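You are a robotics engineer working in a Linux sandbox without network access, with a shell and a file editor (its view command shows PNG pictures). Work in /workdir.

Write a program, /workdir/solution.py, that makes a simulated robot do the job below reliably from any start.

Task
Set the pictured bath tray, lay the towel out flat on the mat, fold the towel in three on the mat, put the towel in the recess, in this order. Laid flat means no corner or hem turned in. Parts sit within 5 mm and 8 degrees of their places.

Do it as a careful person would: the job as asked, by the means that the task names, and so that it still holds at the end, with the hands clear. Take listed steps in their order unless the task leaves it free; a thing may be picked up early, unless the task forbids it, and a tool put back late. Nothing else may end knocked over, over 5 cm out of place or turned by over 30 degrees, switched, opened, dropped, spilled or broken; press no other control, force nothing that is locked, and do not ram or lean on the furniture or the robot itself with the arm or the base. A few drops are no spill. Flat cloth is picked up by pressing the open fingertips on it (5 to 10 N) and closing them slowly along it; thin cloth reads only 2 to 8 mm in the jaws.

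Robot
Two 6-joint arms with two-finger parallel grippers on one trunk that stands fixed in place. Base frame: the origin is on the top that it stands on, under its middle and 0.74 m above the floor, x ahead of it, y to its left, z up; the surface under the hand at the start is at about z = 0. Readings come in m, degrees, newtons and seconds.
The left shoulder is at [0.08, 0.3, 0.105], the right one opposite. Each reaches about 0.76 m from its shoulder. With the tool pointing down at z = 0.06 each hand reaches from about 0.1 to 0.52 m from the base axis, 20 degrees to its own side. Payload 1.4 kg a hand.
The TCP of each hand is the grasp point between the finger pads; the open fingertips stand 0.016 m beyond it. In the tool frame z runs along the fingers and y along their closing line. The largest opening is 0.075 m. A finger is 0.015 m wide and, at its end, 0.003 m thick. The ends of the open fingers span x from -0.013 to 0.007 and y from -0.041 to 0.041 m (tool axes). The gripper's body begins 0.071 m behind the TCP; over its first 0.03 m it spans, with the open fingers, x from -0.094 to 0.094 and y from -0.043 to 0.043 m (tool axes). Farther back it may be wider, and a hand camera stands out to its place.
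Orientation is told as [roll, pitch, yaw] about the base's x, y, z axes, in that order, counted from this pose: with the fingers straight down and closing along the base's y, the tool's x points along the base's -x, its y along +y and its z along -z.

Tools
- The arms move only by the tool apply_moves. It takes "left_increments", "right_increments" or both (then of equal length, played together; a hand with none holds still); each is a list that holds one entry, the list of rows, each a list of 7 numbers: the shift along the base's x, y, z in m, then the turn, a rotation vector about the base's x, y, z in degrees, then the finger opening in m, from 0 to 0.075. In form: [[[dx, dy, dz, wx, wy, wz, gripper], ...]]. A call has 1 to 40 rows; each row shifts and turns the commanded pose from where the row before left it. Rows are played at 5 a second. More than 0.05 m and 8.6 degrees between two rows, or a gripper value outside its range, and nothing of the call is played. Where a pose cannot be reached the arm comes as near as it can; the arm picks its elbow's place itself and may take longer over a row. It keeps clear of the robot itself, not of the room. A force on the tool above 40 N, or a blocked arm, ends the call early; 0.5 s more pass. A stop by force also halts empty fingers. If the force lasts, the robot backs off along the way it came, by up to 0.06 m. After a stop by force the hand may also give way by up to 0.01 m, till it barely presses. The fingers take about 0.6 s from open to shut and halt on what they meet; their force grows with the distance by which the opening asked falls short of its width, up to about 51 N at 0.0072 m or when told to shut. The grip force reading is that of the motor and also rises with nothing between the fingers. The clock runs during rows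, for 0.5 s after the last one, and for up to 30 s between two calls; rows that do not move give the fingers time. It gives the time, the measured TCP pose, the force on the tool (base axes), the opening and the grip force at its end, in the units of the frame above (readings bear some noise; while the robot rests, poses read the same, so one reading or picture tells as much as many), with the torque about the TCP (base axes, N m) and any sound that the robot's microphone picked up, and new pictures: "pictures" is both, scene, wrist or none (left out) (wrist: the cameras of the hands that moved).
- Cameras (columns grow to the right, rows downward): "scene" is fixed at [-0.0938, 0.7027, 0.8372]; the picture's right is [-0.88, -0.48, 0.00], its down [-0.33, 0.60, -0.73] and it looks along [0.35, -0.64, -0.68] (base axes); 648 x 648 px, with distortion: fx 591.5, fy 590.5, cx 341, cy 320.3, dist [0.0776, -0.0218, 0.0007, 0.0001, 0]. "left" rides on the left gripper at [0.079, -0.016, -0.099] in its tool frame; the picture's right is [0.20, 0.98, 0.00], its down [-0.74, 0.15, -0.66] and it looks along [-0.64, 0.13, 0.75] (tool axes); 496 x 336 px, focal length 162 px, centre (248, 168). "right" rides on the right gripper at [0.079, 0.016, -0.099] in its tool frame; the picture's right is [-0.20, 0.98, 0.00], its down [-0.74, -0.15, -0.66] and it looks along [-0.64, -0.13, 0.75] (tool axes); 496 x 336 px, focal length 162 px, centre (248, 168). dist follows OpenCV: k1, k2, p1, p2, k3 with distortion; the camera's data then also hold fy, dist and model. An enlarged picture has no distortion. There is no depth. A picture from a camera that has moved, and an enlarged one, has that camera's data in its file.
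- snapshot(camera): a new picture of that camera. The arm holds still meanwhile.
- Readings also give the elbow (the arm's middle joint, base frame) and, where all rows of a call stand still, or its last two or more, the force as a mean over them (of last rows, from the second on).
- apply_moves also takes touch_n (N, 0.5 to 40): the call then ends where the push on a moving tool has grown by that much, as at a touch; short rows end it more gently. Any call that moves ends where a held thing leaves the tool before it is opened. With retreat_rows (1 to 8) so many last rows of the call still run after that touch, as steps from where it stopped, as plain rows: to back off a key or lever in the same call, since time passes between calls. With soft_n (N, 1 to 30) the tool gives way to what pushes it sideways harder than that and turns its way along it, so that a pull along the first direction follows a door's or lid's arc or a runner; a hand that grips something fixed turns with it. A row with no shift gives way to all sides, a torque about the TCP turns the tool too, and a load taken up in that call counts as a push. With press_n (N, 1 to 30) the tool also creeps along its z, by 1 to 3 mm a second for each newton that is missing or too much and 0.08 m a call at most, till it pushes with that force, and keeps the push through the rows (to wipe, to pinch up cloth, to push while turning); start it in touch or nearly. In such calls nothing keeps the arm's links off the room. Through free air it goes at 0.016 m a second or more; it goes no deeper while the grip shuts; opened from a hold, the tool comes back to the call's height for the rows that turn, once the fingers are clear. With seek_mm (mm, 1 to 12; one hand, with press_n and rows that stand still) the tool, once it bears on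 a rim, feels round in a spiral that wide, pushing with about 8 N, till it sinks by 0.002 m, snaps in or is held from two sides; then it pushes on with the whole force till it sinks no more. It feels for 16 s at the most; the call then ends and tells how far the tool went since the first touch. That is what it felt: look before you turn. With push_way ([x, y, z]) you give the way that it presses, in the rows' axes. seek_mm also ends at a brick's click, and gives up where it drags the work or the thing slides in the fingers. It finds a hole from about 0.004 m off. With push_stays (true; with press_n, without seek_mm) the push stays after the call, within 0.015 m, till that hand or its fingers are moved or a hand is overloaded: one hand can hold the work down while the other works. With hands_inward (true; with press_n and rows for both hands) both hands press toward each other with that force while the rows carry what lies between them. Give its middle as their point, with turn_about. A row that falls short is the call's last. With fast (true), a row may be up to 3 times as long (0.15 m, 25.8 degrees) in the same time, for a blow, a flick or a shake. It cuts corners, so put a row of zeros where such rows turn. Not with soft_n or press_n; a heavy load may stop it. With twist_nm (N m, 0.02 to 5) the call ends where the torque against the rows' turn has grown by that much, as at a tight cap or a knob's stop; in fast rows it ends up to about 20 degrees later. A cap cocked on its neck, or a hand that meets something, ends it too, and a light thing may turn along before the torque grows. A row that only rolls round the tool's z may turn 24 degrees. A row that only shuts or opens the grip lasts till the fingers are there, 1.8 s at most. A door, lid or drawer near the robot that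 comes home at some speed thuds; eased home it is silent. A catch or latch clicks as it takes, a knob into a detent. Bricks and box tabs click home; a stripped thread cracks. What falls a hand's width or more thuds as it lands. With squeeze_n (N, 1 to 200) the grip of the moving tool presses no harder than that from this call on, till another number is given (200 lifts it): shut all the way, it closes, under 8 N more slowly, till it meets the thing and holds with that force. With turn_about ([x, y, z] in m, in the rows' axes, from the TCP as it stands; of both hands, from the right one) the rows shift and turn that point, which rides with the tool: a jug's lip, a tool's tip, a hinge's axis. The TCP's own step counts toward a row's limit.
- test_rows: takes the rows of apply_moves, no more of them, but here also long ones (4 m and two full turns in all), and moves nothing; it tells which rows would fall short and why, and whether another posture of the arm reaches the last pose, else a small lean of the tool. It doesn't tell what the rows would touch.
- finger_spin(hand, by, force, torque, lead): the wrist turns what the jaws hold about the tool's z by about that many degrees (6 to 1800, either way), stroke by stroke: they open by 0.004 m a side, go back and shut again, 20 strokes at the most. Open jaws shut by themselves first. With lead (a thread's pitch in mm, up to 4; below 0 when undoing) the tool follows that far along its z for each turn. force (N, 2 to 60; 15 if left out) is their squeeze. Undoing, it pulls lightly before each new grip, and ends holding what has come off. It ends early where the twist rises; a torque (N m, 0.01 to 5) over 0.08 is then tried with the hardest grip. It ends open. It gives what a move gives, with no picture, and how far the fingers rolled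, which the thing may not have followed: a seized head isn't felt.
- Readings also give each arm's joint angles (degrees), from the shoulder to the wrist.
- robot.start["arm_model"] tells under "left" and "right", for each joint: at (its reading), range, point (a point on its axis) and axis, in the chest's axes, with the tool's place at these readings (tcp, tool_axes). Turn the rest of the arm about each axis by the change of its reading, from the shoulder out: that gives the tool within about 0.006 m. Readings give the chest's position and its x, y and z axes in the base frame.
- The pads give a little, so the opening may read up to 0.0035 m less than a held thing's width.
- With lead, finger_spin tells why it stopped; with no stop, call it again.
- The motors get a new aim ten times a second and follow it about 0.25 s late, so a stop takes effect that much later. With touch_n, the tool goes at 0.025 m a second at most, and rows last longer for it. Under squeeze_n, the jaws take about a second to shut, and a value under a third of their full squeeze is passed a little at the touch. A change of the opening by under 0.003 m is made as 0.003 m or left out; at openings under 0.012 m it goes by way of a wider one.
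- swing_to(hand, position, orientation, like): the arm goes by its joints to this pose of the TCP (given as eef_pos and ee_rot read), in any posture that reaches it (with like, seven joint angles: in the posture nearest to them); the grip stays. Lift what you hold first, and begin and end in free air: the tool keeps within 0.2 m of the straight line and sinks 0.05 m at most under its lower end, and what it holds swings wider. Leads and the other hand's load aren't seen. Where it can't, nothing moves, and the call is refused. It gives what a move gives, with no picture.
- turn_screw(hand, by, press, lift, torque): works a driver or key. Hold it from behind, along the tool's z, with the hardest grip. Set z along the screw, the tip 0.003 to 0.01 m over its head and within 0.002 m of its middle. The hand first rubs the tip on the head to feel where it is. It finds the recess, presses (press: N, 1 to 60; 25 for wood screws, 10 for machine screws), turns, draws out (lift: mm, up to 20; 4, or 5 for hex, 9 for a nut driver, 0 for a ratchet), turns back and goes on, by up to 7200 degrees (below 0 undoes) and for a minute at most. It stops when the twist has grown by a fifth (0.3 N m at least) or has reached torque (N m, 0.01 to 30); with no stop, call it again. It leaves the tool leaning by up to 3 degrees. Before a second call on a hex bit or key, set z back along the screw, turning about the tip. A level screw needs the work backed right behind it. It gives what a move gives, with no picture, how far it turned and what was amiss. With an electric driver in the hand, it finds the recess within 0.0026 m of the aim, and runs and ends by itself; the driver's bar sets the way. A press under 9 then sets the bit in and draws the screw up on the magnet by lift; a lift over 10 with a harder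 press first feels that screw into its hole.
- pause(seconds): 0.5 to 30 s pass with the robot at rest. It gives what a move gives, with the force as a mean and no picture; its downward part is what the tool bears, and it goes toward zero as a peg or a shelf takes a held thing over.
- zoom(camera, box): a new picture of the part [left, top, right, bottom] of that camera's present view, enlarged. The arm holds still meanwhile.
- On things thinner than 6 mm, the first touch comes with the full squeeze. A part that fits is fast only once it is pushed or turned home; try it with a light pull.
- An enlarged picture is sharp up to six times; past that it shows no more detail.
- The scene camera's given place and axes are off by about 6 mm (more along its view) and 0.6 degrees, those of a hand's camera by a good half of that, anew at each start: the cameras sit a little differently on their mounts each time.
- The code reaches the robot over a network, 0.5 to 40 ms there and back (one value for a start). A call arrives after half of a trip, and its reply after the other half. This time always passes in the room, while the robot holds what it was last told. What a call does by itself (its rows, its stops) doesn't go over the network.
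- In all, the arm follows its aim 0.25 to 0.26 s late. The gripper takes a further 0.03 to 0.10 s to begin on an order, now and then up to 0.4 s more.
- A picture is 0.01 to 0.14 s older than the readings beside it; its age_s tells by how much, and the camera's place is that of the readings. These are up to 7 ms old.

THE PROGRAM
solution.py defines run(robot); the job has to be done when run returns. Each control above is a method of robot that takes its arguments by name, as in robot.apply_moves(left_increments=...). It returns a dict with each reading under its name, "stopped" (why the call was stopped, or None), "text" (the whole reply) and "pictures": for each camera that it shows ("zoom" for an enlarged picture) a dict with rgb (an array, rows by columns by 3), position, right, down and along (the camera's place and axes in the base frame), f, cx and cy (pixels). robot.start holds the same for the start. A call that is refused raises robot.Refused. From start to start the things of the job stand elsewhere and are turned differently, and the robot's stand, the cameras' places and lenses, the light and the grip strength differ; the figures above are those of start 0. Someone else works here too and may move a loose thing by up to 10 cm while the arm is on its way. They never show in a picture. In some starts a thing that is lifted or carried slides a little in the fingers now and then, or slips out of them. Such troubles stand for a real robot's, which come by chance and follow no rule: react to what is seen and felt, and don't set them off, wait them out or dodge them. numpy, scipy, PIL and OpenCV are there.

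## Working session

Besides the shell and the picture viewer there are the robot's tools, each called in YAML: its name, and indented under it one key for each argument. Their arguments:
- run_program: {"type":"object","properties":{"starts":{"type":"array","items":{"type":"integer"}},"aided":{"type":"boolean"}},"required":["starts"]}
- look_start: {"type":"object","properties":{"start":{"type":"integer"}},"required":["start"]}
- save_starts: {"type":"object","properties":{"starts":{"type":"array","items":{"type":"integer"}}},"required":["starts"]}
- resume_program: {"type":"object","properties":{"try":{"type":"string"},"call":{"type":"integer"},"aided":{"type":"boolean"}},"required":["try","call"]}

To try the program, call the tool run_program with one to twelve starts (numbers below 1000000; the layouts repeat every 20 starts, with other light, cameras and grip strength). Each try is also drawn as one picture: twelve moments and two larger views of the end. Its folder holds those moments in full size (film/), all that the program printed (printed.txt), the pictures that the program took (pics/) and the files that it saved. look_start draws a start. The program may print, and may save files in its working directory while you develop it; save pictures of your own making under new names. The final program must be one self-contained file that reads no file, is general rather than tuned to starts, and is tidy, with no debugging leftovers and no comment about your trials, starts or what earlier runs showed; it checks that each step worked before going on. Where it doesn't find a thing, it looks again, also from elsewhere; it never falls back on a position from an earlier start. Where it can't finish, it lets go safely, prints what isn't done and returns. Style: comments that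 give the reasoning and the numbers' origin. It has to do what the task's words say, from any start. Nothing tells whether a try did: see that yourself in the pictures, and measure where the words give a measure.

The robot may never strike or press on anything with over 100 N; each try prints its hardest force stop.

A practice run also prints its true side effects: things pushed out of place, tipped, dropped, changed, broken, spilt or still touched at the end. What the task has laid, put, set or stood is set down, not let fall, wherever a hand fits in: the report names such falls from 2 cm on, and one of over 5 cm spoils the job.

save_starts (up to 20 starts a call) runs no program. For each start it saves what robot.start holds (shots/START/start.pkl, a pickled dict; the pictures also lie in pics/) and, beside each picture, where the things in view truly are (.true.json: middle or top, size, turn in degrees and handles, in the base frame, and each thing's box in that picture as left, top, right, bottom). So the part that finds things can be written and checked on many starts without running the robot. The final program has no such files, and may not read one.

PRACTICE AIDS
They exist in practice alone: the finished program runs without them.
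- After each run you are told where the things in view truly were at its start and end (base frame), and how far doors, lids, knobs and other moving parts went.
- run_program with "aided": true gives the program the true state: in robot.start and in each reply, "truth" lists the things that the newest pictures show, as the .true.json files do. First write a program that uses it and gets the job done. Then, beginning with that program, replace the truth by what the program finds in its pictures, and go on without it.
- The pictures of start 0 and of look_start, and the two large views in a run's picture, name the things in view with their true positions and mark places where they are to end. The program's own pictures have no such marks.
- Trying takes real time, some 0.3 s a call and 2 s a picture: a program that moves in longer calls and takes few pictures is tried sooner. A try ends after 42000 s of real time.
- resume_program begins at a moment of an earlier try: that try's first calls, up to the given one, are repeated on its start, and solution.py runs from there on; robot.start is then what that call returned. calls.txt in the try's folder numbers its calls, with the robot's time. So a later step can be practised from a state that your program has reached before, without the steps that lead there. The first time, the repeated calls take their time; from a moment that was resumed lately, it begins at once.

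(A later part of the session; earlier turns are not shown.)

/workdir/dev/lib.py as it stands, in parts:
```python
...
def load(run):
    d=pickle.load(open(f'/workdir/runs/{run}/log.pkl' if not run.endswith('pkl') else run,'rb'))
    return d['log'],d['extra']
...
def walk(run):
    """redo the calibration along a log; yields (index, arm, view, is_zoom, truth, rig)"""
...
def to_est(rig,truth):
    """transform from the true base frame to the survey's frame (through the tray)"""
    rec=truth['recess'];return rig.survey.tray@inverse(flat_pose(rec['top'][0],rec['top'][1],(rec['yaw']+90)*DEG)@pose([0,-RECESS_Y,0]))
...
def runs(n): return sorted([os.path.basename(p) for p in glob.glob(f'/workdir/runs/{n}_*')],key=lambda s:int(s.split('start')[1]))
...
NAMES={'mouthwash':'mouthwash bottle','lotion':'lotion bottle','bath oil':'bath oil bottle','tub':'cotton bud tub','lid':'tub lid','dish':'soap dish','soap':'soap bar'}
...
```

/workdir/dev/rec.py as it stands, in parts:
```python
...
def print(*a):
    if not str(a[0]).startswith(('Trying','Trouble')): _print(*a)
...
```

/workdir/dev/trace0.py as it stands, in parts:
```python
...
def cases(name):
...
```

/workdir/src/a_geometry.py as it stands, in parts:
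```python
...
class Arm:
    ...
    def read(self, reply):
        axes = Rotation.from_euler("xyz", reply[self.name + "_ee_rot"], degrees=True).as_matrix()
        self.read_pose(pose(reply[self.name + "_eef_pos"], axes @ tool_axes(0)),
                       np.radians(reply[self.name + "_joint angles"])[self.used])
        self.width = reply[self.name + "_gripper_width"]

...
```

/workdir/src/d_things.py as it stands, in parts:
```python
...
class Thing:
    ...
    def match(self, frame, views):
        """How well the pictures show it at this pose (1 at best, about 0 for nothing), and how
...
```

```bash
cd /workdir; python3 dev/t89.py 022; cat dev/build.py; cat dev/t88.py
```

```text
022_start40 
  mouth z52: @417,-417,44/t0 
  lotio z46: @402,-452,15/t90 [91:90>tray0 l34] moved? @486,-422,44/t0 
  bath  z44: @356,-306,39/t90 [146:90>tray0 l-41] 
  tub z38: @430,-438,20/t90 FAILED was not found FAILED has no tub to g 
  dish z53: @249,-356,33/t0 
  soap z64: @168,-434,11/t180
022_start41 
  mouth z75: @359,-406,15/t90 [40:90>table90 l-1] @52,-557,15/t90 [72:90>tray0 l34] a move was cut short [87:90>table9 l27] @53,-568,44/t0 
  lotio z210: @633,-449,15/t90 OOR [179:90>table90 l36] @70,-560,15/t90 [210:90>tray0 l-33] 
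  bath  z52: @290,-330,15/t90 OOR*7 FAIL 
  tub z54: @644,-540,20/t90 FAILED was not found FAILED has no tub to g OOR @265,-385,9/t0 OOR*7 FAIL FAILED has no dish to 
022_start42 
  mouth z48: @412,-394,26/t75 FAILED was not found 
  lotio z45: @538,-453,44/t0 notset @441,-308,54/t20 
  bath  z54: @333,-378,32/t64 FAILED was not found @318,-556,20/t90 FAILED was not found FAILED has no tub to g [207:0>table0 l35] 
  dish z52: @558,-539,9/t0 [231:0>table0 l21] 
  soap z44: @224,-442,11/t0
022_start43 
  mouth z49: @472,-418,15/t90 OOR*7 FAIL 
  lotio z41: @416,-300,39/t90 FAILED was not found 
  bath  z52: @402,-441,15/t90 OOR*7 FAIL moved? @115,-471,38/t0 
  tub z54: @300,-320,43/t92 FAILED was not found FAILED has no tub to g 
  dish z54: @238,-336,33/t0 
  soap z64: @220,-341,46/t0 nogo @284,-457,11/t0
022_start44 
  mouth z44: @506,-292,39/t90 [44:90>tray0 l-34] 
  lotio z40: @401,-409,15/t90 FAILED was not found 
  bath  z51: @282,-410,15/t90 OOR*5 [187:90>tray0 l34] 
  tub z43: @358,-436,34/t98 FAILED was not found FAILED has no tub to g OOR @348,-430,9/t0 miss moved?*3 miss moved?*2 FAIL FAILED has no dish to 
022_start45 
  mouth z43: @453,-401,15/t90 [37:90>table90 l8] @65,-558,15/t90 [66:90>tray0 l34] a move was stopped in  @-19,-530,15/t90 FAILED was not found 
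  lotio z51: @502,-556,44/t0 
  bath  z50: @367,-400,15/t90 OOR*7 FAIL 
  tub z53: @310,-497,38/t0 moved? @247,-484,38/t0 
  lid z108: @308,-385,9/t0 
  dish z54: @203,-383,24/t22 moved?*2 miss moved?*3 OOR FAIL FAILED has no dish to 
022_start46 
  mouth z48: @415,-506,15/t90 [39:90>table90 l8] @398,-449,15/t90 [71:90>tray0 l34] moved? [84:90>tray0 l34] 
  lotio z44: @506,-504,15/t90 FAILED was not found 
  bath  z41: @273,-499,15/t90 [200:90>tray0 l-34] @555,-433,20/t90 FAILED was not found FAILED has no tub to g 
  dish z54: @262,-378,25/t26 OOR*2 moved?*3 OOR*2 FAIL FAILED has no dish to 
022_start47 
  mouth z55: @424,-386,44/t0 
  lotio z44: @452,-291,39/t90 OOR*7 FAIL 
  bath  z38: @560,-453,15/t90 [169:90>tray0 l34] 
  tub z54: @334,-381,38/t0 OOR*7 FAIL FAILED has no tub to g 
  dish z53: @252,-406,9/t0 
  soap z44: @54,-501,11/t0
022_start48 
  mouth z45: @508,-319,39/t90 OOR*7 FAIL 
  lotio z44: @432,-392,33/t81 FAILED was not found 
  bath  z41: @303,-443,15/t90 [155:90>table9 l-27] @168,-528,44/t0 
  tub z43: @547,-458,38/t0 
  lid z88: @334,-429,9/t180 [283:180>table102 l47] @307,-515,9/t180 moved? @316,-567,9/t180 [345:180>table102 l-40] @352,-514,9/t180 [377:180>table102 l47] @309,-522,9/t180 [424:180>table102 l-33] asheld [447:180>table102 l37] @320,-486,21/t90 [496:90>tub0 l34] [499:90>table33 l-20] @312,-487,9/t0 FAIL a move was stopped in  @395,-480,9/t0 
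  dish z34: @377,-454,9/t0
022_start49 
  mouth z35: @458,-363,15/t90 OOR*7 FAIL 
  lotio z54: @446,-281,15/t90 FAILED was not found 
  bath  z52: @413,-213,39/t90 [159:90>tray0 l-41] 
  tub z56: @349,-272,40/t48 FAILED was not found FAILED has no tub to g a move was stopped in  @330,-330,9/t0 
  dish z49: @262,-285,24/t22 moved?*4 miss moved? FAIL FAILED has no dish to 
022_start50 
  mouth z54: @437,-496,15/t90 OOR*7 FAIL 
  lotio z54: @430,-327,39/t90 [129:90>table90 l-15] a move was stopped in  @415,-447,15/t90 OOR*6 FAIL OOR @466,-537,44/t0 OOR*7 FAIL OOR @389,-516,38/t0 OOR*7 FAIL FAILED has no tub to g [333:0>table0 l21] a move was stopped in  @551,-483,9/t0 [351:0>table0 l21] a move was stopped in  @548,-491,9/t0 [369:0>table0 l35] 
  dish z55: @329,-433,9/t0
022_start51 
  mouth z54: @480,-382,15/t90 FAILED was not found a move was stopped in  @647,-461,44/t0 
  lotio z45: @464,-335,68/t0 
  bath  z46: @317,-423,15/t90 [147:90>tray0 l34] 
  tub z54: @351,-386,38/t0 
  lid z40: @119,-476,9/t0 
  dish z55: @213,-413,9/t0 
  soap z41: @296,-470,11/t0
import sys,glob,pickle,numpy as np
src=''.join(open(f).read() for f in sorted(glob.glob('/workdir/src/*.py'))).rstrip()+'\n'
if len(sys.argv)>1:
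    K=[]
    for i in range(20):
        s=pickle.load(open(f'/workdir/shots/{i}/start.pkl','rb'));K.append(np.r_[s['left_eef_pos'],s['right_eef_pos'],s['pictures']['scene']['position']].round(3).tolist())
    src+=f'KEYS={K}\n'+open('/workdir/dev/rec.py').read()+''.join(open(f).read() for f in sys.argv[1:])
open('/workdir/solution.py','w').write(src);compile(src,'s','exec');print(len(src.split('\n')),'lines')
from fake import *
import lib,types
i=int(sys.argv[1]);rig=Rig(Fake(i));T=truth0(i);rec=np.array(T['recess']['top'][:2])
rig.survey=Survey(rig.arms,np.r_[rec+[0,-.049],0],np.r_[rec+[.005,.271],0]);rig.room=Room(rig.survey);rig.left.q=np.radians(REST['left'])
S=TraySetter(rig);rng=np.random.default_rng(i)
for nm in sys.argv[2:]:
    nm,face=nm.split(':');th=S.parts[nm];S.placed=[];rig.room.things={}
    for o in S.parts.values():
        if o is th: break
        o.frame=S.seat(o).frame;S.placed.append(o.name);rig.room.things[o.name]=o
    for n in range(5):
        f=flat_pose(rng.uniform(.15,.55),rng.uniform(-.56,-.41),rng.uniform(0,6.3))@pose([0,0,0],rot([int(face)*DEG,0,0]));f[2,3]-=th.corners(f)[:,2].min();th.frame=f;out=[];t=time.process_time()
        out.append('r %.2f ax %d'%(norm(th.middle[:2]-S.arm.foot[:2]),wrap(heading(f[:3,0])-S.arm.bearing(th.middle),math.pi)/DEG))
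        for step in range(5):
            rig.room.things[nm]=th
            try: place,reach=S.plan(th)
            except Trouble as e: out.append('OUT');break
            hold=inverse(th.frame)@reach.tool;st=S.plan_setting(th,hold,reach.width,place)
            out.append('%s/%d lean %d>%s'%(place.support,math.acos(min(1,place.frame[2,2]))/DEG,math.asin(-reach.tool[2,0])/DEG,st and int(math.asin(-st.tool[2,0])/DEG)))
            if place.support!='table' or st is None: break
            g=st.tool@inverse(hold);th.frame=g;tilt=math.acos(np.clip(g[2,2],-1,1));ax=unit(np.cross(UP,g[:3,2]))
            g=pose(th.middle,rot(ax*(th.face-tilt)))@shifted(g,-th.middle);g[2,3]-=th.corners(g)[:,2].min();th.frame=g
        print(nm,face,' | '.join(out),'%.0fs'%(time.process_time()-t))
```

```bash
cd /workdir; sed -n 1,330p src/b_vision.py
```

```text
# ---------------------------------------------------------------- pictures

BALL = np.array([unit(way) for way in itertools.product((-1, 0, 1), repeat=3) if any(way)])


class View:
    """A picture with the pose of its camera and a mask of what the own hand hides."""

    def __init__(self, picture, frame, casts=None):
        """`casts` collects the table's hue as this camera has shown it so far."""
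        self.frame = frame
        self.rgb = np.asarray(picture["rgb"])
        self.size = np.array(self.rgb.shape[1::-1])
        self.focal = np.array([picture["f"], picture.get("fy", picture["f"])])
        self.centre = np.array([picture["cx"], picture["cy"]])
        self.dist = picture.get("dist")
        self.smooth = cv2.GaussianBlur(self.rgb.astype(np.float32), (0, 0), 0.7)
        self.white = self.find_white([] if casts is None else casts)
        self.hidden = np.zeros(self.rgb.shape[:2], np.float32)
        self.fitted = False  # whether tray or mat have confirmed the pose
        self.maps = {}

    def find_white(self, casts):
        """The table's colour: its hue is the commonest bright and nearly grey one, and stays
        with the camera; its brightness follows each picture's exposure."""
        pixels = self.smooth[::3, ::3].reshape(-1, 3)
        pixels = pixels[(pixels.max(axis=1) < 245) & (pixels[:, 1] > 110)]
        hues = tint(pixels, np.ones(3))[:, :2]
        # Strong casts are warm or cool; a green one is more likely the mat. The first picture shows mostly table.
        known, reach = (np.median(casts, axis=0), 0.1) if casts else (np.array([0.04, -0.14]), 0.3)
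        likely = 0.08 + np.exp(-((hues - known) @ [0.55, 0.85] / 0.1) ** 2)
        counts, reds, blues = np.histogram2d(*hues.T, round(200 * reach), known[:, None] + [-reach, reach],
                                             weights=likely * pixels[:, 1] ** 3)
        red, blue = np.unravel_index(ndimage.gaussian_filter(counts, 1.2).argmax(), counts.shape)
        if counts.any() and len(casts) < 7:
            casts.append([reds[red] + 0.005, blues[blue] + 0.005])
        red, blue = np.median(casts, axis=0) if casts else known
        table = pixels[np.linalg.norm(hues - [red, blue], axis=1) < 0.04, 1]
        green = np.clip(np.percentile(table, 65), 150, 220) if len(table) > 200 else 178.0
        return (green + 6) * np.exp([red, 0, blue]) - 6

    def at(self, frame):
        other = copy.copy(self)
        other.frame = frame
        return other

    @property
    def eye(self):
        return self.frame[:3, 3]

    def depth(self, points):
        return (np.asarray(points) - self.eye) @ self.frame[:3, 2]

    def project(self, points):
        local = (np.asarray(points) - self.eye) @ self.frame[:3, :3]
        flat = local[..., :2] / np.maximum(local[..., 2:], 1e-3)
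        if self.dist is not None:  # the tangential terms are below a tenth of a pixel
            square = np.minimum(np.sum(flat * flat, axis=-1, keepdims=True), 1.5)
            flat = flat * (1 + square * (self.dist[0] + square * (self.dist[1] + square * self.dist[4])))
        return flat * self.focal + self.centre

    def on_plane(self, pixels, z):
        """Where the pixels' rays meet a level plane (for cameras without distortion)."""
        flat = (np.asarray(pixels, float) - self.centre) / self.focal
        rays = np.concatenate([flat, np.ones_like(flat[..., :1])], axis=-1) @ self.frame[:3, :3].T
        return self.eye + rays * (z - self.eye[2]) / np.minimum(rays[..., 2:], -1e-3)

    def sample(self, pixels, image=None):
        image = self.smooth if image is None else image
        grid = np.clip(pixels - 0.5, -9, 9999).astype(np.float32).reshape(-1, pixels.shape[-2], 2)
        values = cv2.remap(image, grid, None, cv2.INTER_LINEAR, borderMode=cv2.BORDER_REPLICATE)
        return values.reshape(pixels.shape[:-1] + image.shape[2:])

    def shows(self, pixels):
        inside = ((pixels > 1) & (pixels < self.size - 1)).all(axis=-1)
        return inside & (self.sample(pixels, self.hidden) < 0.1)

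    def hide(self, points, rim=0.002):
        """Mask a convex solid, with a rim for the error of its place."""
        if self.depth(points).min() > 0.005:
            hull = cv2.convexHull(np.clip(self.project(points) - 0.5, -9999, 9999).round().astype(np.int32))
            cv2.fillConvexPoly(self.hidden, hull, 1.0)
            thickness = 2 * rim * self.focal[0] / self.depth(points).mean()
            cv2.polylines(self.hidden, [hull], True, 1.0, max(1, round(thickness)))

    def hide_balls(self, balls):
        for *centre, radius in balls:
            if self.depth(centre) > 1.3 * radius:
                self.hide(centre + radius * BALL)

    def tint(self, pixels):
        return tint(self.sample(pixels), self.white)

    def looks(self, likeness):
        """How much each pixel looks like a material."""
        if likeness not in self.maps:
            self.maps[likeness] = likeness(tint(self.smooth, self.white)).astype(np.float32)
        return self.maps[likeness]

    def creases(self):
        """A map of thin edges, however faint, as vectors at twice the angle of their normals.

        Subtracting a blurred copy takes out broad shading, which runs one way over many pixels."""
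        logs = cv2.GaussianBlur(np.log(self.rgb.astype(np.float32) + 12), (0, 0), 1.0)
        down, right = np.gradient(logs, axis=(0, 1))
        ways = np.stack([(right * right - down * down).mean(axis=2), 2 * (right * down).mean(axis=2)], axis=-1)
        ways /= np.linalg.norm(ways, axis=2, keepdims=True) + 0.015 ** 2  # grain makes slopes of about 0.015
        ways = cv2.GaussianBlur(ways, (0, 0), 1.5) - 0.7 * cv2.GaussianBlur(ways, (0, 0), 4)
        return ways * (self.hidden < 0.1)[..., None]

    def without(self, solids):
        """A copy in which these convex solids are masked too."""
        other = copy.copy(self)
        other.hidden = self.hidden.copy()
        for points in solids:
            other.hide(points)
        return other

    def telling(self, pixels):
        """Where the colour says something: not hidden, not burnt out, and not as dark as a motor."""
        colours = self.sample(pixels)
        return self.shows(pixels) & (colours.max(axis=-1) < 250) & (colours[..., 1] > 0.3 * self.white[1])


def tint(rgb, white):
    """Log red/green, log blue/green and log brightness against the table's colour; then the raw colour.

    The first two hardly change in shadow or with the camera's colour cast."""
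    red, green, blue = np.moveaxis(np.log((rgb + 6.0) / (white + 6.0)), -1, 0)
    return np.concatenate([np.stack([red - green, blue - green, green], axis=-1), rgb], axis=-1)


def above(value, limit, softness):
    return np.clip((value - limit) / (2 * softness) + 0.5, 0, 1)


def warmth(t):
    return t[..., 0] - t[..., 1]


def lightness(t):
    return t[..., 2]


def blueness(t):
    """Log blue/green, less the yellowness that shadows have here."""
    return t[..., 1] - 0.1 * np.minimum(t[..., 2], 0)


# How much a tint looks like each material, from 0 to 1. The limits lie between the tints that
# these materials and their usual backgrounds have in light and in shade.

def like_wood(t):
    return above(warmth(t), 0.35, 0.12) * above(t[..., 0], 0.0, 0.05)


def like_mat(t):
    return above(-t[..., 0], 0.17, 0.06) * above(-t[..., 1], -0.16, 0.05)


def like_towel(t):
    burnt_out = above(t[..., 5], 243, 5) * above(-t[..., 0], 0.13, 0.03)
    return np.maximum(above(t[..., 1], 0.17, 0.06) * above(t[..., 1] - t[..., 0], 0.26, 0.08), burnt_out)


def like_teal(t):
    return above(-t[..., 0], 0.42, 0.12) * above(t[..., 1] - 0.4 * t[..., 0], 0.05, 0.08)


def like_green(t):
    return above(-t[..., 0], 0.3, 0.08) * above(-t[..., 1] + 0.3 * t[..., 0], 0.02, 0.07)


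def like_purple(t):
    return above(t[..., 0], 0.12, 0.06) * above(t[..., 1], 0.18, 0.1)


def like_card(t):
    return above(t[..., 0], 0.11, 0.04) * above(-t[..., 1], 0.25, 0.08) * above(-t[..., 2], 0.2, 0.15)


def like_soap(t):
    yellow = above(-blueness(t), 0.11, 0.05) * above(t[..., 2] - t[..., 1], -0.6, 0.2)
    burnt_out = above(t[..., 4], 243, 7)
    return np.maximum(yellow, burnt_out) * above(t[..., 0], -0.2, 0.05) * above(-t[..., 0] - 0.25 * t[..., 1], -0.06, 0.03)


def like_slate(t):
    cool = blueness(t) - t[..., 0]
    grey_blue = above(cool, 0.09, 0.04) * above(-blueness(t), -0.24, 0.04) * above(t[..., 0], -0.3, 0.06)
    return np.maximum(grey_blue, like_black(t))


def like_black(t):
    return above(-t[..., 2], 1.0, 0.3) * above(-abs(t[..., 0]), -0.25, 0.08) * above(-t[..., 1], -0.2, 0.08)


def like_pale(t):
    return above(-np.hypot(t[..., 0], blueness(t)), -0.14, 0.05) * above(t[..., 2], -0.9, 0.25)


def like_clutter(t):
    """Any colour but those of the grey table and of the blue strip that the robot stands on."""
    strip = np.hypot(t[..., 0] + 0.15, blueness(t) - 0.28)
    return above(np.minimum(np.hypot(t[..., 0], blueness(t)), strip), 0.2, 0.04)


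def table_grid(x_range, y_range, step):
    """Points on the table; the first index runs along x, the second along y."""
    x, y = np.meshgrid(np.arange(*x_range, step), np.arange(*y_range, step), indexing="ij")
    return np.stack([x, y, np.zeros_like(x)], axis=-1)


# ---------------------------------------------------------------- fitting models to edges

# A kind of edge is a function of the tints inside and outside it. It gives how well they fit,
# and whether the picture gets brighter (1), darker (-1) or changes in any way (0) going outward.

def wood_ends(inner, outer):
    return (warmth(inner) > 0.2) & (warmth(inner) > warmth(outer) + 0.13), 0


def wood_darkens(inner, outer):
    return warmth(inner) > 0.2, -1


def hollow_ends(inner, outer):
    return (warmth(inner) > 0.15) & (warmth(outer) > 0.15), 1


def mat_ends(inner, outer):
    return (inner[..., 0] < -0.12) & (outer[..., 0] > inner[..., 0] + 0.06), 0


@functools.cache
def material_ends(likeness):
    def kind(inner, outer):
        inside = likeness(inner)
        return 0.25 + 0.3 * inside + 0.45 * np.maximum(inside - likeness(outer), 0), 0
    return kind


def find_edges(view, pixels, normals, kinds, reach):
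    """For each sample, the offset along its normal to the best edge within its reach (or NaN)."""
    span = math.ceil(reach.max()) + 2
    steps = np.arange(-span, span + 0.1, 0.5)
    line = pixels[:, None] + steps[None, :, None] * normals[:, None]
    along = normals[:, None, ::-1] * [1, -1]
    colours = sum(view.sample(line + k * along) for k in (-1, 0, 1)) / 3
    steps = steps[4:-4]
    change, tints = colours[:, 5:-3] - colours[:, 3:-5], tint(colours, view.white)
    slope, fitting = np.linalg.norm(change, axis=2), np.zeros(change.shape[:2])
    for kind in set(kinds):
        rows = kinds == kind
        fitting[rows], sign = kind(tints[rows, :-8], tints[rows, 8:])
        if sign:
            slope[rows] = sign * change[rows].sum(axis=2) / math.sqrt(3)
    fitting *= (slope >= np.roll(slope, 1, axis=1)) & (slope >= np.roll(slope, -1, axis=1))
    fitting *= view.shows(line[:, 4:-4]) & (abs(steps) < reach[:, None])
    # Grain grows with the root of the brightness; beyond 3 times the grain, nearness counts more.
    strength = slope / np.sqrt(colours[:, 4:-4].mean(axis=2) + 10)
    score = np.minimum(strength, 2.4 + 0.2 * strength) * np.exp(-0.7 * (steps / reach[:, None]) ** 2) * fitting
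    rows, best = np.arange(len(pixels)), np.clip(score.argmax(axis=1), 1, len(steps) - 2)
    before, peak, after = slope[rows, best - 1], slope[rows, best], slope[rows, best + 1]
    offsets = steps[best] + 0.25 * (before - after) / np.minimum(before - 2 * peak + after, -1e-6)
    return np.where(score[rows, best] > 0.5, offsets, np.nan)


def slopes_of(function, x):
    value = function(x)
    return value, np.stack([(function(x + 1e-6 * e) - value) / 1e-6 for e in np.eye(len(x))], axis=-1)


def fit_edges(model, prior, start=None, doubt=1.0):
    """Fit unknowns x (mean zero, covariance `prior`) so that a model's edges lie on the pictures'.

    model(x) yields (view, pixels_of, normals, kinds, pixels per metre) for each picture.
    The search narrows round by round from `doubt` times the prior's spread. Returns x, its
    covariance and the number of samples in view and of those that found their edge."""
    x = np.zeros(len(prior)) if start is None else start.copy()
    pull, covariance, count, found = np.linalg.inv(prior), prior, 0, 0
    for share in (1.0, 0.6, 0.3, 0.1, 0.0):
        parts, count = [], 0
        for view, pixels_of, normals, kinds, scale in model(x):
            pixels, slopes = slopes_of(pixels_of, x)
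            keep = view.shows(pixels) if len(pixels) else np.zeros(0, bool)
            if not keep.any():
                continue
            slopes = np.einsum("ni,nij->nj", normals, slopes)[keep]
            # Edges are good to a quarter of a pixel and the models to a quarter of a millimetre.
            noise = np.hypot(0.25, 0.00025 * scale[keep])
            spread = doubt * share * np.sqrt(np.einsum("ni,ij,nj->n", slopes, prior, slopes))
            reach = np.minimum(2.5 * spread + 1 + 3.5 * noise, 30)
            offsets = find_edges(view, pixels[keep], normals[keep], kinds[keep], reach)
            good = np.isfinite(offsets)
            parts.append(np.column_stack([offsets, noise, reach, slopes])[good])
            count += keep.sum()
        data = np.vstack(parts) if parts else np.zeros((0, 3 + len(x)))
        offsets, noise, reach, slopes = data[:, 0], data[:, 1], data[:, 2], data[:, 3:]
        step = np.zeros(len(x))
        for tolerance in (1.0, 0.5, 0.3, 0.2, 0.15, 0.15):
            misses = offsets - slopes @ step
            # Neighbouring samples err together, so each counts as a ninth of a measurement.
            weights = 1 / (1 + (misses / np.maximum(noise, tolerance * reach)) ** 2) / (3 * noise) ** 2
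            covariance = np.linalg.inv(pull + slopes.T @ (weights[:, None] * slopes))
            step = covariance @ (slopes.T @ (weights * offsets) - pull @ x)
        x = x + step
        found = int(np.sum(abs(offsets - slopes @ step) < 2.5 * noise))
    return x, covariance, int(count), found


def outward(view, points, tangents):
    """Outward picture normals of an outline that runs anticlockwise seen from above."""
    along = view.project(points + 1e-4 * tangents) - view.project(points)
    along /= np.linalg.norm(along, axis=1, keepdims=True) + 1e-12
    return along[:, ::-1] * [-1, 1]


# ---------------------------------------------------------------- tray and mat

# The tray in its own frame: x along its length toward the mouthwash hole, y toward the recess.
# Outer sizes are the product's; the hollows were measured in enlarged pictures.
TRAY_HALF = np.array([0.175, 0.125])
TRAY_TOP = 0.024
ROW_Y = -0.072
HOLE_X = {"mouthwash": 0.1357, "lotion": 0.0743, "bath oil": 0.012, "tub": -0.0582}
POCKET_X, POCKET_HALF = -0.135, np.array([0.027, 0.0382])
RECESS_Y, RECESS_HALF, RECESS_FLOOR = 0.049, np.array([0.1667, 0.0677]), 0.006
WALL_X = 0.41  # the wall behind the tray
# The corners of the instruction card, which leans back behind the tray's far end.
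```

```bash
cd /workdir; sed -n 330,520p src/b_vision.py; cat runs/022_start43/notes.txt | cut -c1-170 | head -90
```

```text
# The corners of the instruction card, which leans back behind the tray's far end.
CARD = np.vstack([box_corners((0.18, 0.29), (-0.16, 0.23), (0,)), box_corners((0.287,), (-0.16, 0.23), (0.275,))])
MAT_HALF = 0.185


def rectangle(centre, half, z, step, trim):
    """Points and tangents along a rectangle, anticlockwise, leaving out its rounded corners."""
    corners = np.asarray(centre) + np.asarray(half) * [[-1, -1], [1, -1], [1, 1], [-1, 1]]
    rows = []
    for a, b in zip(corners, np.roll(corners, -1, axis=0)):
        way = unit(b - a)
        rows += [[*(a + s * way), z, *way, 0] for s in np.arange(trim, norm(b - a) - trim, step)]
    return np.array(rows)


def circle(centre, radius, z, count):
    turn = np.linspace(0, 2 * math.pi, count, endpoint=False)
    cos, sin = np.cos(turn), np.sin(turn)
    return np.column_stack([centre[0] + radius * cos, centre[1] + radius * sin, z + 0 * cos, -sin, cos, 0 * cos])


# The hollows have a 2 mm chamfer; its lower edge is the one that shows.
TRAY_RIM = rectangle((0, 0), TRAY_HALF, TRAY_TOP - 0.0004, 0.006, 0.008)
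TRAY_HOLLOWS = np.vstack(
    [rectangle((0, RECESS_Y), RECESS_HALF, TRAY_TOP - 0.002, 0.006, 0.008),
     rectangle((POCKET_X, ROW_Y), POCKET_HALF, TRAY_TOP - 0.002, 0.004, 0.004)]
    + [circle((x, ROW_Y), 0.0216 if name == "tub" else 0.0163, TRAY_TOP - 0.002, 20)
       for name, x in HOLE_X.items()])
MAT_RIM = rectangle((0, 0), (MAT_HALF, MAT_HALF), 0.0, 0.006, 0.016)


def inside_rectangle(points, place, half):
    """Distance inside (positive) a rectangle at place = (x, y, yaw)."""
    local = apply(inverse(flat_pose(*place)), points)
    return np.min(half - abs(local[..., :2]), axis=-1)


def card_clearance(points, tray):
    """Rough distance to the instruction card."""
    x, y, z = np.moveaxis(apply(inverse(tray), points), -1, 0)
    gaps = np.stack([0.93 * (0.18 + 0.39 * z - x), abs(y - 0.035) - 0.195, z - 0.275], axis=-1)
    return solid_distance(gaps)


class Survey:
    """A Kalman filter over both arms' errors and the places of tray and mat.

    Every hand picture that shows some of their edges improves it, and gets its own exact pose."""

    # What the arm model leaves unexplained in one picture, and how far the tray may creep.
    PICTURE_NOISE = np.r_[[0.0009] * 3, [0.17 * DEG] * 3, 0.0002, 0.0002, 0.03 * DEG, [1e-5] * 3]

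    def __init__(self, arms, tray, mat):
        self.arms = arms
        self.places = np.r_[tray, mat]
        # The scene camera's 6 mm and 0.6 degrees make about 2 cm on the table.
        sigma = np.r_[Arm.ERROR_SIGMA, Arm.ERROR_SIGMA, [0.02, 0.02, 3 * DEG] * 2]
        self.covariance = np.diag(sigma ** 2)

    @property
    def tray(self):
        return flat_pose(*self.places[:3])

    @property
    def mat(self):
        return flat_pose(*self.places[3:])

    def locate(self, view, arm, q):
        """The camera's pose as fitted to tray and mat, and whether the fit is sound."""
        frame, seen = self.update(view, arm, q, self.covariance, 0.35)
        if frame is None and seen > 100:  # the tray may have been moved; only a very good fit proves that
            loose = self.covariance.copy()
            loose[-6:-3, -6:-3] += np.diag([0.03, 0.03, 8 * DEG]) ** 2
            frame, _ = self.update(view, arm, q, loose, 0.6)
            note('tray loose', seen, frame is not None, self.places[:3])
        return view.frame if frame is None else frame, frame is not None

    def update(self, view, arm, q, known, least_share):
        """One step of the filter from the covariance `known`, unless too few of the edges are found.

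        Returns the camera's pose or None, and the number of edge samples in view."""
        count = len(Arm.ERROR_SIGMA)
        slopes = np.zeros((12, len(known)))
        first = self.arms.index(arm) * count
        slopes[:6, first:first + count] = arm.camera_slopes(q)
        slopes[6:, -6:] = np.eye(6)
        prior = slopes @ known @ slopes.T + np.diag(self.PICTURE_NOISE ** 2)
        vague = np.sqrt(np.diag(prior)[[0, 1, 2, 6, 7, 9, 10]].max()) > 0.03 or self.spread(view, prior) > 5
        start = self.fit_areas(view, prior) if vague else None
        doubt = min(1.0, 3 / max(self.spread(view, prior), 1e-6)) if vague else 1.0
        x, covariance, seen, found = fit_edges(lambda x: [self.edges(view, x)], prior, start, doubt)
        pull = np.linalg.inv(prior)
        # 45 is far out for a chi-square of 12 degrees of freedom.
        if found < least_share * max(seen, 70) or x @ pull @ x > 45:
            return None, seen
        gain = known @ slopes.T @ pull
        change = gain @ x
        self.covariance = known - gain @ (prior - covariance) @ gain.T
        for k, each in enumerate(self.arms):
            each.error = each.error + change[k * count:(k + 1) * count]
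        # Hand back the pose as measured against the tray's filtered place.
        fitted = flat_pose(*(self.places[:3] + x[6:9]))
        self.places = self.places + change[-6:]
        return self.tray @ inverse(fitted) @ nudged(view.frame, x[:6]), seen

    def spread(self, view, prior):
        """How far off the expected edges may be, in pixels of a whole picture."""
        _, pixels_of, normals, _, _ = self.edges(view, np.zeros(12))
        pixels, slopes = slopes_of(pixels_of, np.zeros(12))
        keep = view.shows(pixels) if len(pixels) else []
        slopes = np.einsum("ni,nij->nj", normals, slopes)[keep]
        if not len(slopes):
            return 0.0
        spreads = np.sqrt(np.einsum("ni,ij,nj->n", slopes, prior, slopes))
        return float(np.percentile(spreads, 80)) * min(1.0, 170 / view.focal[0])

    def edges(self, view, x):
        seen = view.at(nudged(view.frame, x[:6]))
        tray, mat = flat_pose(*(self.places[:3] + x[6:9])), flat_pose(*(self.places[3:] + x[9:]))
        samples = np.vstack([TRAY_RIM, TRAY_HOLLOWS, MAT_RIM])
        on_mat = (np.arange(len(samples)) >= len(samples) - len(MAT_RIM))[:, None]
        points = np.where(on_mat, apply(mat, samples[:, :3]), apply(tray, samples[:, :3]))
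        tangents = np.where(on_mat, samples[:, 3:] @ mat[:3, :3].T, samples[:, 3:] @ tray[:3, :3].T)
        sight = seen.eye - points
        facing = np.sum(np.cross(tangents, UP) * sight, axis=1) > 0
        kinds = np.where(on_mat[:, 0], mat_ends, hollow_ends)
        kinds[:len(TRAY_RIM)] = np.where(facing[:len(TRAY_RIM)], wood_darkens, wood_ends)
        # The tray hides the mat's rim behind it, and the card stands on a part of it.
        grazing = points + sight * (TRAY_TOP + 0.003) / np.maximum(sight[:, 2:], 1e-3)
        covered = inside_rectangle(grazing, self.places[:3] + x[6:9], TRAY_HALF) > -0.002
        covered |= card_clearance(points, tray) < 0.004
        keep = (seen.depth(points) > 0.02) & ~(on_mat[:, 0] & covered)
        local, on_mat = samples[keep, :3], on_mat[keep]

        def pixels_of(x):
            placed = np.where(on_mat, apply(flat_pose(*(self.places[3:] + x[9:])), local),
                              apply(flat_pose(*(self.places[:3] + x[6:9])), local))
            return view.at(nudged(view.frame, x[:6])).project(placed)

        normals = outward(seen, points[keep], tangents[keep])
        return view, pixels_of, normals, kinds[keep], view.focal[0] / seen.depth(points[keep])

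    def fit_areas(self, view, prior):
        """A first fit, from afar: lay the tray on the wooden pixels and the mat on the green ones."""
        pixels = np.stack(np.meshgrid(*[np.arange(3.0, n, 6) for n in view.size]), axis=-1).reshape(-1, 2)
        colours = view.tint(pixels)
        ground = view.on_plane(pixels, 0.0)
        keep = view.telling(pixels) & (like_towel(colours) < 0.5)
        keep &= np.linalg.norm(ground - view.eye, axis=1) < 0.8
        pixels, colours = pixels[keep], colours[keep]
        labels = np.r_[like_wood(colours), like_mat(colours)]
        x, pull = np.zeros(12), np.linalg.inv(prior)

        def depths(x):
            seen = view.at(nudged(view.frame, x[:6]))
            tray = [inside_rectangle(seen.on_plane(pixels, z), self.places[:3] + x[6:9], TRAY_HALF)
                    for z in (0.0, TRAY_TOP)]
            mat = inside_rectangle(seen.on_plane(pixels, 0.0), self.places[3:] + x[9:], MAT_HALF)
            return np.r_[np.maximum(*tray), np.where(tray[1] > 0, np.minimum(mat, -tray[1]), mat)]

        for blur in (0.015, 0.015, 0.012, 0.01, 0.008, 0.006, 0.005, 0.004, 0.003, 0.003):
            depth, slopes = slopes_of(depths, x)
            share = 0.5 + 0.5 * np.tanh(depth / blur / 2)
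            slopes = slopes * (share * (1 - share) / blur)[:, None]
            x = x + np.linalg.solve(pull + slopes.T @ slopes, slopes.T @ (labels - share) - pull @ x)
        return x


def find_rectangle(views, likeness, half, z):
    """(x, y, yaw) of the rectangle of this colour within reach, or None; hidden parts do no harm."""
    step = 0.005
    grid = table_grid((0.0, 0.7), (-0.75, 0.75), step)
    votes, voters = 0.0, 1e-6
    for view in views:
        pixels = view.project(grid + z * UP)
        voting = view.telling(pixels) & (view.depth(grid) > 0.02)
        votes, voters = votes + voting * likeness(view.tint(pixels)), voters + voting
    mask = np.minimum(2 * votes / voters, 1).astype(np.float32)
    reach = step * math.ceil((norm(half) + 0.04) / step)
    patch = table_grid((-reach, reach + step / 2), (-reach, reach + step / 2), step)
    best = (0.4 * 4 * half[0] * half[1] / step ** 2, None)  # at least 40 % of it must show
    for yaw in np.radians(np.arange(-90, 90, 3) if half[0] != half[1] else np.arange(-45, 45, 3)):
        depth = inside_rectangle(patch, (0, 0, yaw), half)
        kernel = np.where(depth > 0, 1.0, -1.0 * (depth > -0.03)).astype(np.float32)
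        score = cv2.filter2D(mask, -1, kernel, borderType=cv2.BORDER_CONSTANT)
        cell = np.unravel_index(score.argmax(), score.shape)
        if score[cell] > best[0]:
            best = (score[cell], np.r_[grid[cell][:2], yaw])
    return best[1]


[0 0s] 17
[18 42s] stock 3 lid 1.45 err(1,-1,0) tilt 0/0
[18 42s] stock 3 mouthwash 0.81 err(-3,-0,1) tilt 0/0
[18 42s] stock 3 bath oil 1.0 err(2,0,0) tilt 0/0
[18 42s] stock 3 tub 0.72 err(-2,-1,0) tilt 0/0
[18 42s] stock 3 lotion 0.87 err(4,1,0) tilt 0/0
[18 42s] stock 3 soap 1.46 err(-0,-0,-0) tilt 0/0 yaw 1
[18 42s] stock 3 dish 1.38 err(0,-2,-1) tilt 0/0 yaw -0
[20 48s] stock 4 lid 1.5 err(1,-1,1) tilt 0/0
[20 48s] stock 4 mouthwash 0.79 err(-3,2,1) tilt 0/0
[20 48s] stock 4 bath oil 1.04 err(4,1,1) tilt 0/0
[20 48s] stock 4 tub 0.79 err(-1,0,1) tilt 0/0
[20 48s] stock 4 lotion 0.87 err(4,1,0) tilt 0/0
[20 48s] stock 4 soap 1.56 err(-0,-1,1) tilt 0/0 yaw -2
[20 48s] stock 4 dish 1.5 err(-0,-1,-1) tilt 0/0 yaw 0
[22 56s] stock 5 lid 1.48 err(1,-1,1) tilt 0/0
[22 56s] stock 5 mouthwash 0.84 err(-4,1,1) tilt 0/0
[22 56s] stock 5 bath oil 1.08 err(3,1,1) tilt 0/0
[22 56s] stock 5 tub 0.89 err(-2,0,0) tilt 0/0
[22 56s] stock 5 lotion 0.89 err(7,3,0) tilt 0/0
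[22 56s] stock 5 soap 1.64 err(-1,-0,1) tilt 0/0 yaw -1
[22 56s] stock 5 dish 1.27 err(0,-1,-1) tilt 0/0 yaw -0
[24 62s] stock 6 lid 1.49 err(2,-0,1) tilt 0/0
[24 62s] stock 6 mouthwash 0.81 err(-2,-0,1) tilt 0/0
[24 62s] stock 6 bath oil 1.04 err(3,1,1) tilt 0/0
[24 62s] stock 6 tub 0.98 err(-0,0,1) tilt 0/0
[24 62s] stock 6 lotion 0.74 err(2,-0,0) tilt 0/0
[24 62s] stock 6 soap 1.58 err(-0,0,1) tilt 0/0 yaw -1
[24 62s] stock 6 dish 1.38 err(1,-1,-1) tilt 0/0 yaw 0
[26 71s] stock 7 lid 1.61 err(1,-1,1) tilt 0/0
[26 71s] stock 7 mouthwash 0.97 err(-2,-1,1) tilt 0/0
[26 71s] stock 7 bath oil 1.08 err(2,1,2) tilt 0/0
[26 71s] stock 7 tub 0.93 err(-1,-1,2) tilt 0/0
[26 71s] stock 7 lotion 0.83 err(5,0,0) tilt 0/0
[26 71s] stock 7 soap 1.65 err(-0,0,1) tilt 0/0 yaw -1
[26 71s] stock 7 dish 1.53 err(0,-1,-2) tilt 0/0 yaw 0
[26 71s] LIES mouthwash [0.116, -0.522, 0.044] 0 -79.0 age 1
[26 71s] pick plan mouthwash 0.0 tilt 14 0.06 tray face 0 to 0
[29 81s] last look False 1.42 err(-1,-1,1) tilt 0/0
[35 90s] gripped 0.0292 0.03 err(-2,-1,1) tilt 0/0
[38 91s] held False 0.79 at [  93.5 -526.1   41.5] moved [-1.   0.3  2.5] err(-1,-1,3) tilt 1/0
[38 91s] LOW 4.2s n 33 mean 42 max 54 gap ends 35 15 min 17
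[39 101s] DROP mouthwash 22/26 [ 435. -394.   49.]
[39 101s] TROUBLE forced
[47 116s] stock 3 lid 1.56 err(1,-1,1) tilt 0/0
[47 116s] stock 3 mouthwash 0.74 err(1,-0,0) tilt 90/90
[47 116s] stock 3 bath oil 1.05 err(1,-0,2) tilt 0/0
[47 116s] stock 3 tub 0.83 err(-1,-1,2) tilt 0/0
[47 116s] stock 3 lotion 0.7 err(-1,0,5) tilt 3/0
[47 116s] stock 3 soap 1.57 err(-0,-0,1) tilt 0/0 yaw -1
[47 116s] stock 3 dish 1.47 err(-0,-1,-2) tilt 0/0 yaw 0
[49 127s] stock 4 lid 1.66 err(0,-1,1) tilt 0/0
[49 127s] stock 4 mouthwash 0.87 err(1,-0,-0) tilt 90/90
[49 127s] stock 4 bath oil 0.92 err(1,0,2) tilt 0/0
[49 127s] stock 4 tub 0.91 err(-2,-1,2) tilt 0/0
[49 127s] stock 4 lotion 0.75 err(1,0,-0) tilt 0/0
[49 127s] stock 4 soap 1.51 err(0,-1,1) tilt 0/0 yaw -0
[49 127s] stock 4 dish 1.48 err(0,-1,-2) tilt 0/0 yaw 1
[49 127s] LIES mouthwash [0.472, -0.418, 0.015] 90 -79.0 age 1
[49 127s] TROUBLE the mouthwash is out of reach
[57 144s] stock 3 lid 1.53 err(1,-1,1) tilt 0/0
[57 144s] stock 3 mouthwash 0.86 err(2,0,-0) tilt 90/90
[57 144s] stock 3 bath oil 1.07 err(1,0,2) tilt 0/0
[57 144s] stock 3 tub 0.84 err(-1,1,2) tilt 0/0
[57 144s] stock 3 lotion 0.79 err(4,1,0) tilt 0/0
[57 144s] stock 3 soap 1.65 err(-0,-0,2) tilt 0/0 yaw -1
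[57 144s] stock 3 dish 1.47 err(-1,-0,-2) tilt 0/0 yaw 1
[57 144s] LIES mouthwash [0.472, -0.418, 0.015] 90 -79.0 age 1
[57 144s] TROUBLE the mouthwash is out of reach
[65 164s] stock 3 lid 1.56 err(1,-0,0) tilt 0/0
[65 164s] stock 3 mouthwash 0.98 err(2,1,-0) tilt 90/90
[65 164s] stock 3 bath oil 1.09 err(1,1,2) tilt 0/0
[65 164s] stock 3 tub 0.85 err(-1,1,2) tilt 0/0
[65 164s] stock 3 lotion 0.86 err(5,2,0) tilt 0/0
[65 164s] stock 3 soap 1.61 err(-1,-0,2) tilt 0/0 yaw 0
[65 164s] stock 3 dish 1.47 err(-1,-0,-2) tilt 0/0 yaw 1
[65 164s] LIES mouthwash [0.472, -0.418, 0.015] 90 -79.0 age 1
[65 164s] TROUBLE the mouthwash is out of reach
[73 181s] stock 3 lid 1.54 err(1,-1,0) tilt 0/0
[73 181s] stock 3 mouthwash 0.93 err(2,1,-0) tilt 90/90
[73 181s] stock 3 bath oil 1.11 err(1,1,2) tilt 0/0
[73 181s] stock 3 tub 0.84 err(-2,1,2) tilt 0/0
[73 181s] stock 3 lotion 0.83 err(4,2,1) tilt 0/0
[73 181s] stock 3 soap 1.64 err(-1,0,2) tilt 0/0 yaw 0
[73 181s] stock 3 dish 1.5 err(-1,0,-2) tilt 0/0 yaw 0
[73 181s] LIES mouthwash [0.472, -0.418, 0.015] 90 -79.0 age 1
[73 181s] TROUBLE the mouthwash is out of reach
[81 200s] stock 3 lid 1.6 err(0,-1,0) tilt 0/0
[81 200s] stock 3 mouthwash 1.03 err(1,0,-0) tilt 90/90
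[81 200s] stock 3 bath oil 1.1 err(1,0,2) tilt 0/0
```

```bash
cd /workdir; ls runs/022_start43 runs/022_start43/film | head -30; cat runs/022_start43/printed.txt | tail; python3 - <<'E'
import sys;sys.path.insert(0,'dev')
from lib import *
log,_=load('022_start43')
print(len(log));print(log[47][2].keys());print(log[47][2]['truth'][:3])
print([t['name'] for t in log[47][2]['truth']])
E
```

```text
runs/022_start43:
calls.txt
film
film.png
log.pkl
notes.txt
pics
printed.txt
solution.py

runs/022_start43/film:
00_0s.png
01_35s.png
02_62s.png
03_116s.png
04_155s.png
05_243s.png
06_312s.png
07_449s.png
08_574s.png
09_798s.png
10_944s.png
11_1075s.png
['mouthwash', 'lotion', 'bath oil', 'tub', 'lid']
1075
534
dict_keys(['stopped', 'text', 'taken', 'truth', 'pictures'])
[{'name': 'bath oil bottle', 'centre': [0.49, -0.45, 0.044], 'size': [0.03, 0.03, 0.088], 'yaw': -170.0, 'tilt': 0, 'foot_top_z': [0.0, 0.088]}, {'name': 'lotion bottle', 'centre': [0.627, -0.465, 0.044], 'size': [0.03, 0.03, 0.088], 'yaw': -156.0, 'tilt': 0, 'foot_top_z': [0.0, 0.088]}, {'name': 'mouthwash bottle', 'centre': [0.472, -0.418, 0.015], 'size': [0.03, 0.03, 0.088], 'yaw': -79.0, 'tilt': 90, 'foot_top_z': [-0.006, 0.036]}]
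['bath oil bottle', 'lotion bottle', 'mouthwash bottle', 'cotton bud tub', 'tub lid', 'soap dish', 'soap bar', 'towel', 'mat', 'recess', 'bath tray leaflet', 'bath tray', 'shampoo miniature', 'face wipes pack']
```

View /workdir/runs/022_start43/film.png

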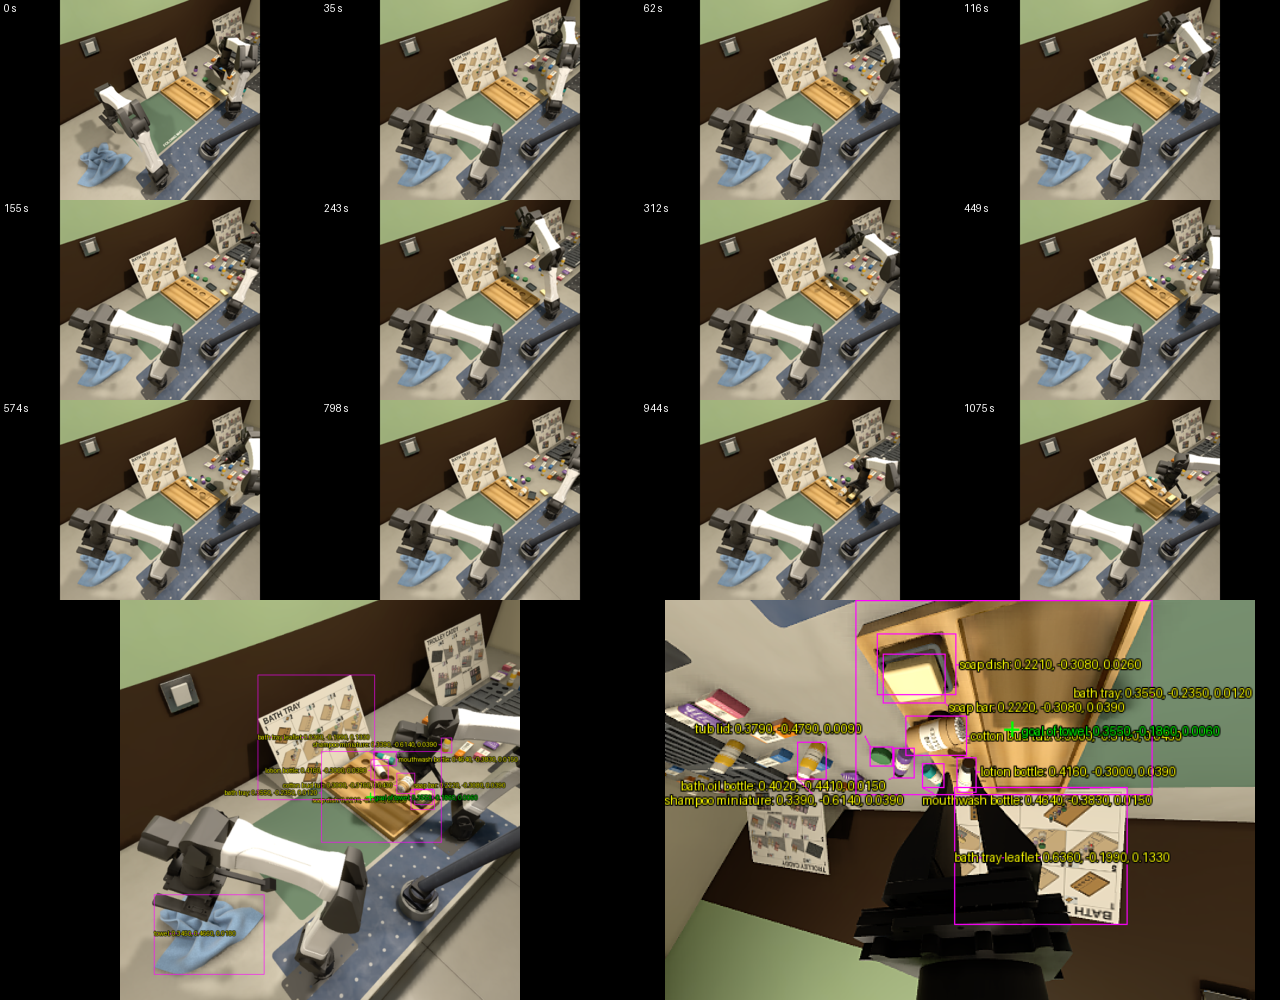

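```bash
cd /workdir/dev; cat t85.py; cat > t90.py <<'E'
# cache the views of the first search after each drop
from lib import *
import re
run0,part=sys.argv[1],int(sys.argv[2]);out=[]
for run in runs(run0)[part::2]:
    N=open(f'/workdir/runs/{run}/notes.txt').read().split('\n');cases=[];cur=None;placed=[]
    for l in N:
        m=re.match(r'\[(\d+) \S+\] (.*)',l)
        if not m: continue
        k,b=int(m[1]),m[2]
        if b.startswith('DROP'):
            mm=re.match(r'DROP (\D+) (\S+) \[(.*)\]',b);cur=dict(run=run,name=mm[1],k0=k,at=np.array([float(x) for x in mm[3].split()])/1000,views=[])
        if b.startswith('LIES') and cur: cur['k1']=k;cases.append(cur);cur=None
    for k,arm,v,z,truth,rig in walk(run):
        for c in cases:
            if c['k0']<k<=c['k1'] and arm is not None and not z:
                d=dict(v.__dict__);d.pop('smooth');d['maps']={};d['rgb']=cv2.imencode('.png',v.rgb)[1].tobytes();d['hidden']=np.packbits(v.hidden>.1)
                c['views'].append(dict(view=d,k=k,q=arm.q.copy(),truth={n:dict(truth[NAMES[n]]) for n in NAMES if NAMES[n] in truth},E=to_est(rig,truth),places=rig.survey.places.copy(),error=arm.error.copy(),others={n:dict(t) for n,t in truth.items() if n not in NAMES.values()}))
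                c['foot']=arm.foot
        if k>=cases[-1]['k1']: break
    out+=cases;print(run,len(cases),flush=True)
pickle.dump(out,open(f'/workdir/dev/drops{run0}_{part}.pkl','wb'))
E
(time python3 t90.py 022 0) > o0 2>&1 & (time python3 t90.py 022 1) > o1 2>&1; wait; tail -n 12 o0 o1
```

```text
from lib import *
import re
out=[]
for run in runs('021')[int(sys.argv[1])::2]:
    L=open(f'/workdir/runs/{run}/notes.txt').read().split('\n');nm=None;want={}
    for l in L:
        if 'pick plan' in l: nm=re.search(r'pick plan (\D+)',l)[1].strip()
        if nm=='lid' and re.search(r'\] (held|CHECK|last look)',l): want[int(l[1:].split()[0])]=l.split()[2]
    last=min(max(want),460)
    for k,arm,v,zoom,truth,rig in walk(run):
        if k>last: break
        if zoom and k in want and truth['tub lid']['seen']>=k-1:
            t=truth['tub lid'];d=dict(v.__dict__);d['rgb']=cv2.imencode('.jpg',v.rgb,[1,97])[1].tobytes();d['hidden']=np.packbits(v.hidden>.1);d.pop('smooth');d['maps']={}
            out.append(dict(run=run,k=k,kind=want[k],view=d,centre=apply(to_est(rig,truth),t['centre']),tilt=t['tilt'],fitted=v.fitted,hand=v.frame@inverse(nudged(arm.mount,arm.error[10:16]))))
pickle.dump(out,open(f'lids{sys.argv[1]}.pkl','wb'));print(len(out))
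==> o0 <==
022_start40 6
022_start42 5
022_start44 4
022_start46 4
022_start48 6
022_start50 3

real	1m2.902s
user	0m58.257s
sys	0m3.726s

==> o1 <==
022_start41 4
022_start43 6
022_start45 6
022_start47 6
022_start49 5
022_start51 7

real	1m5.022s
user	0m59.299s
sys	0m3.729s
```

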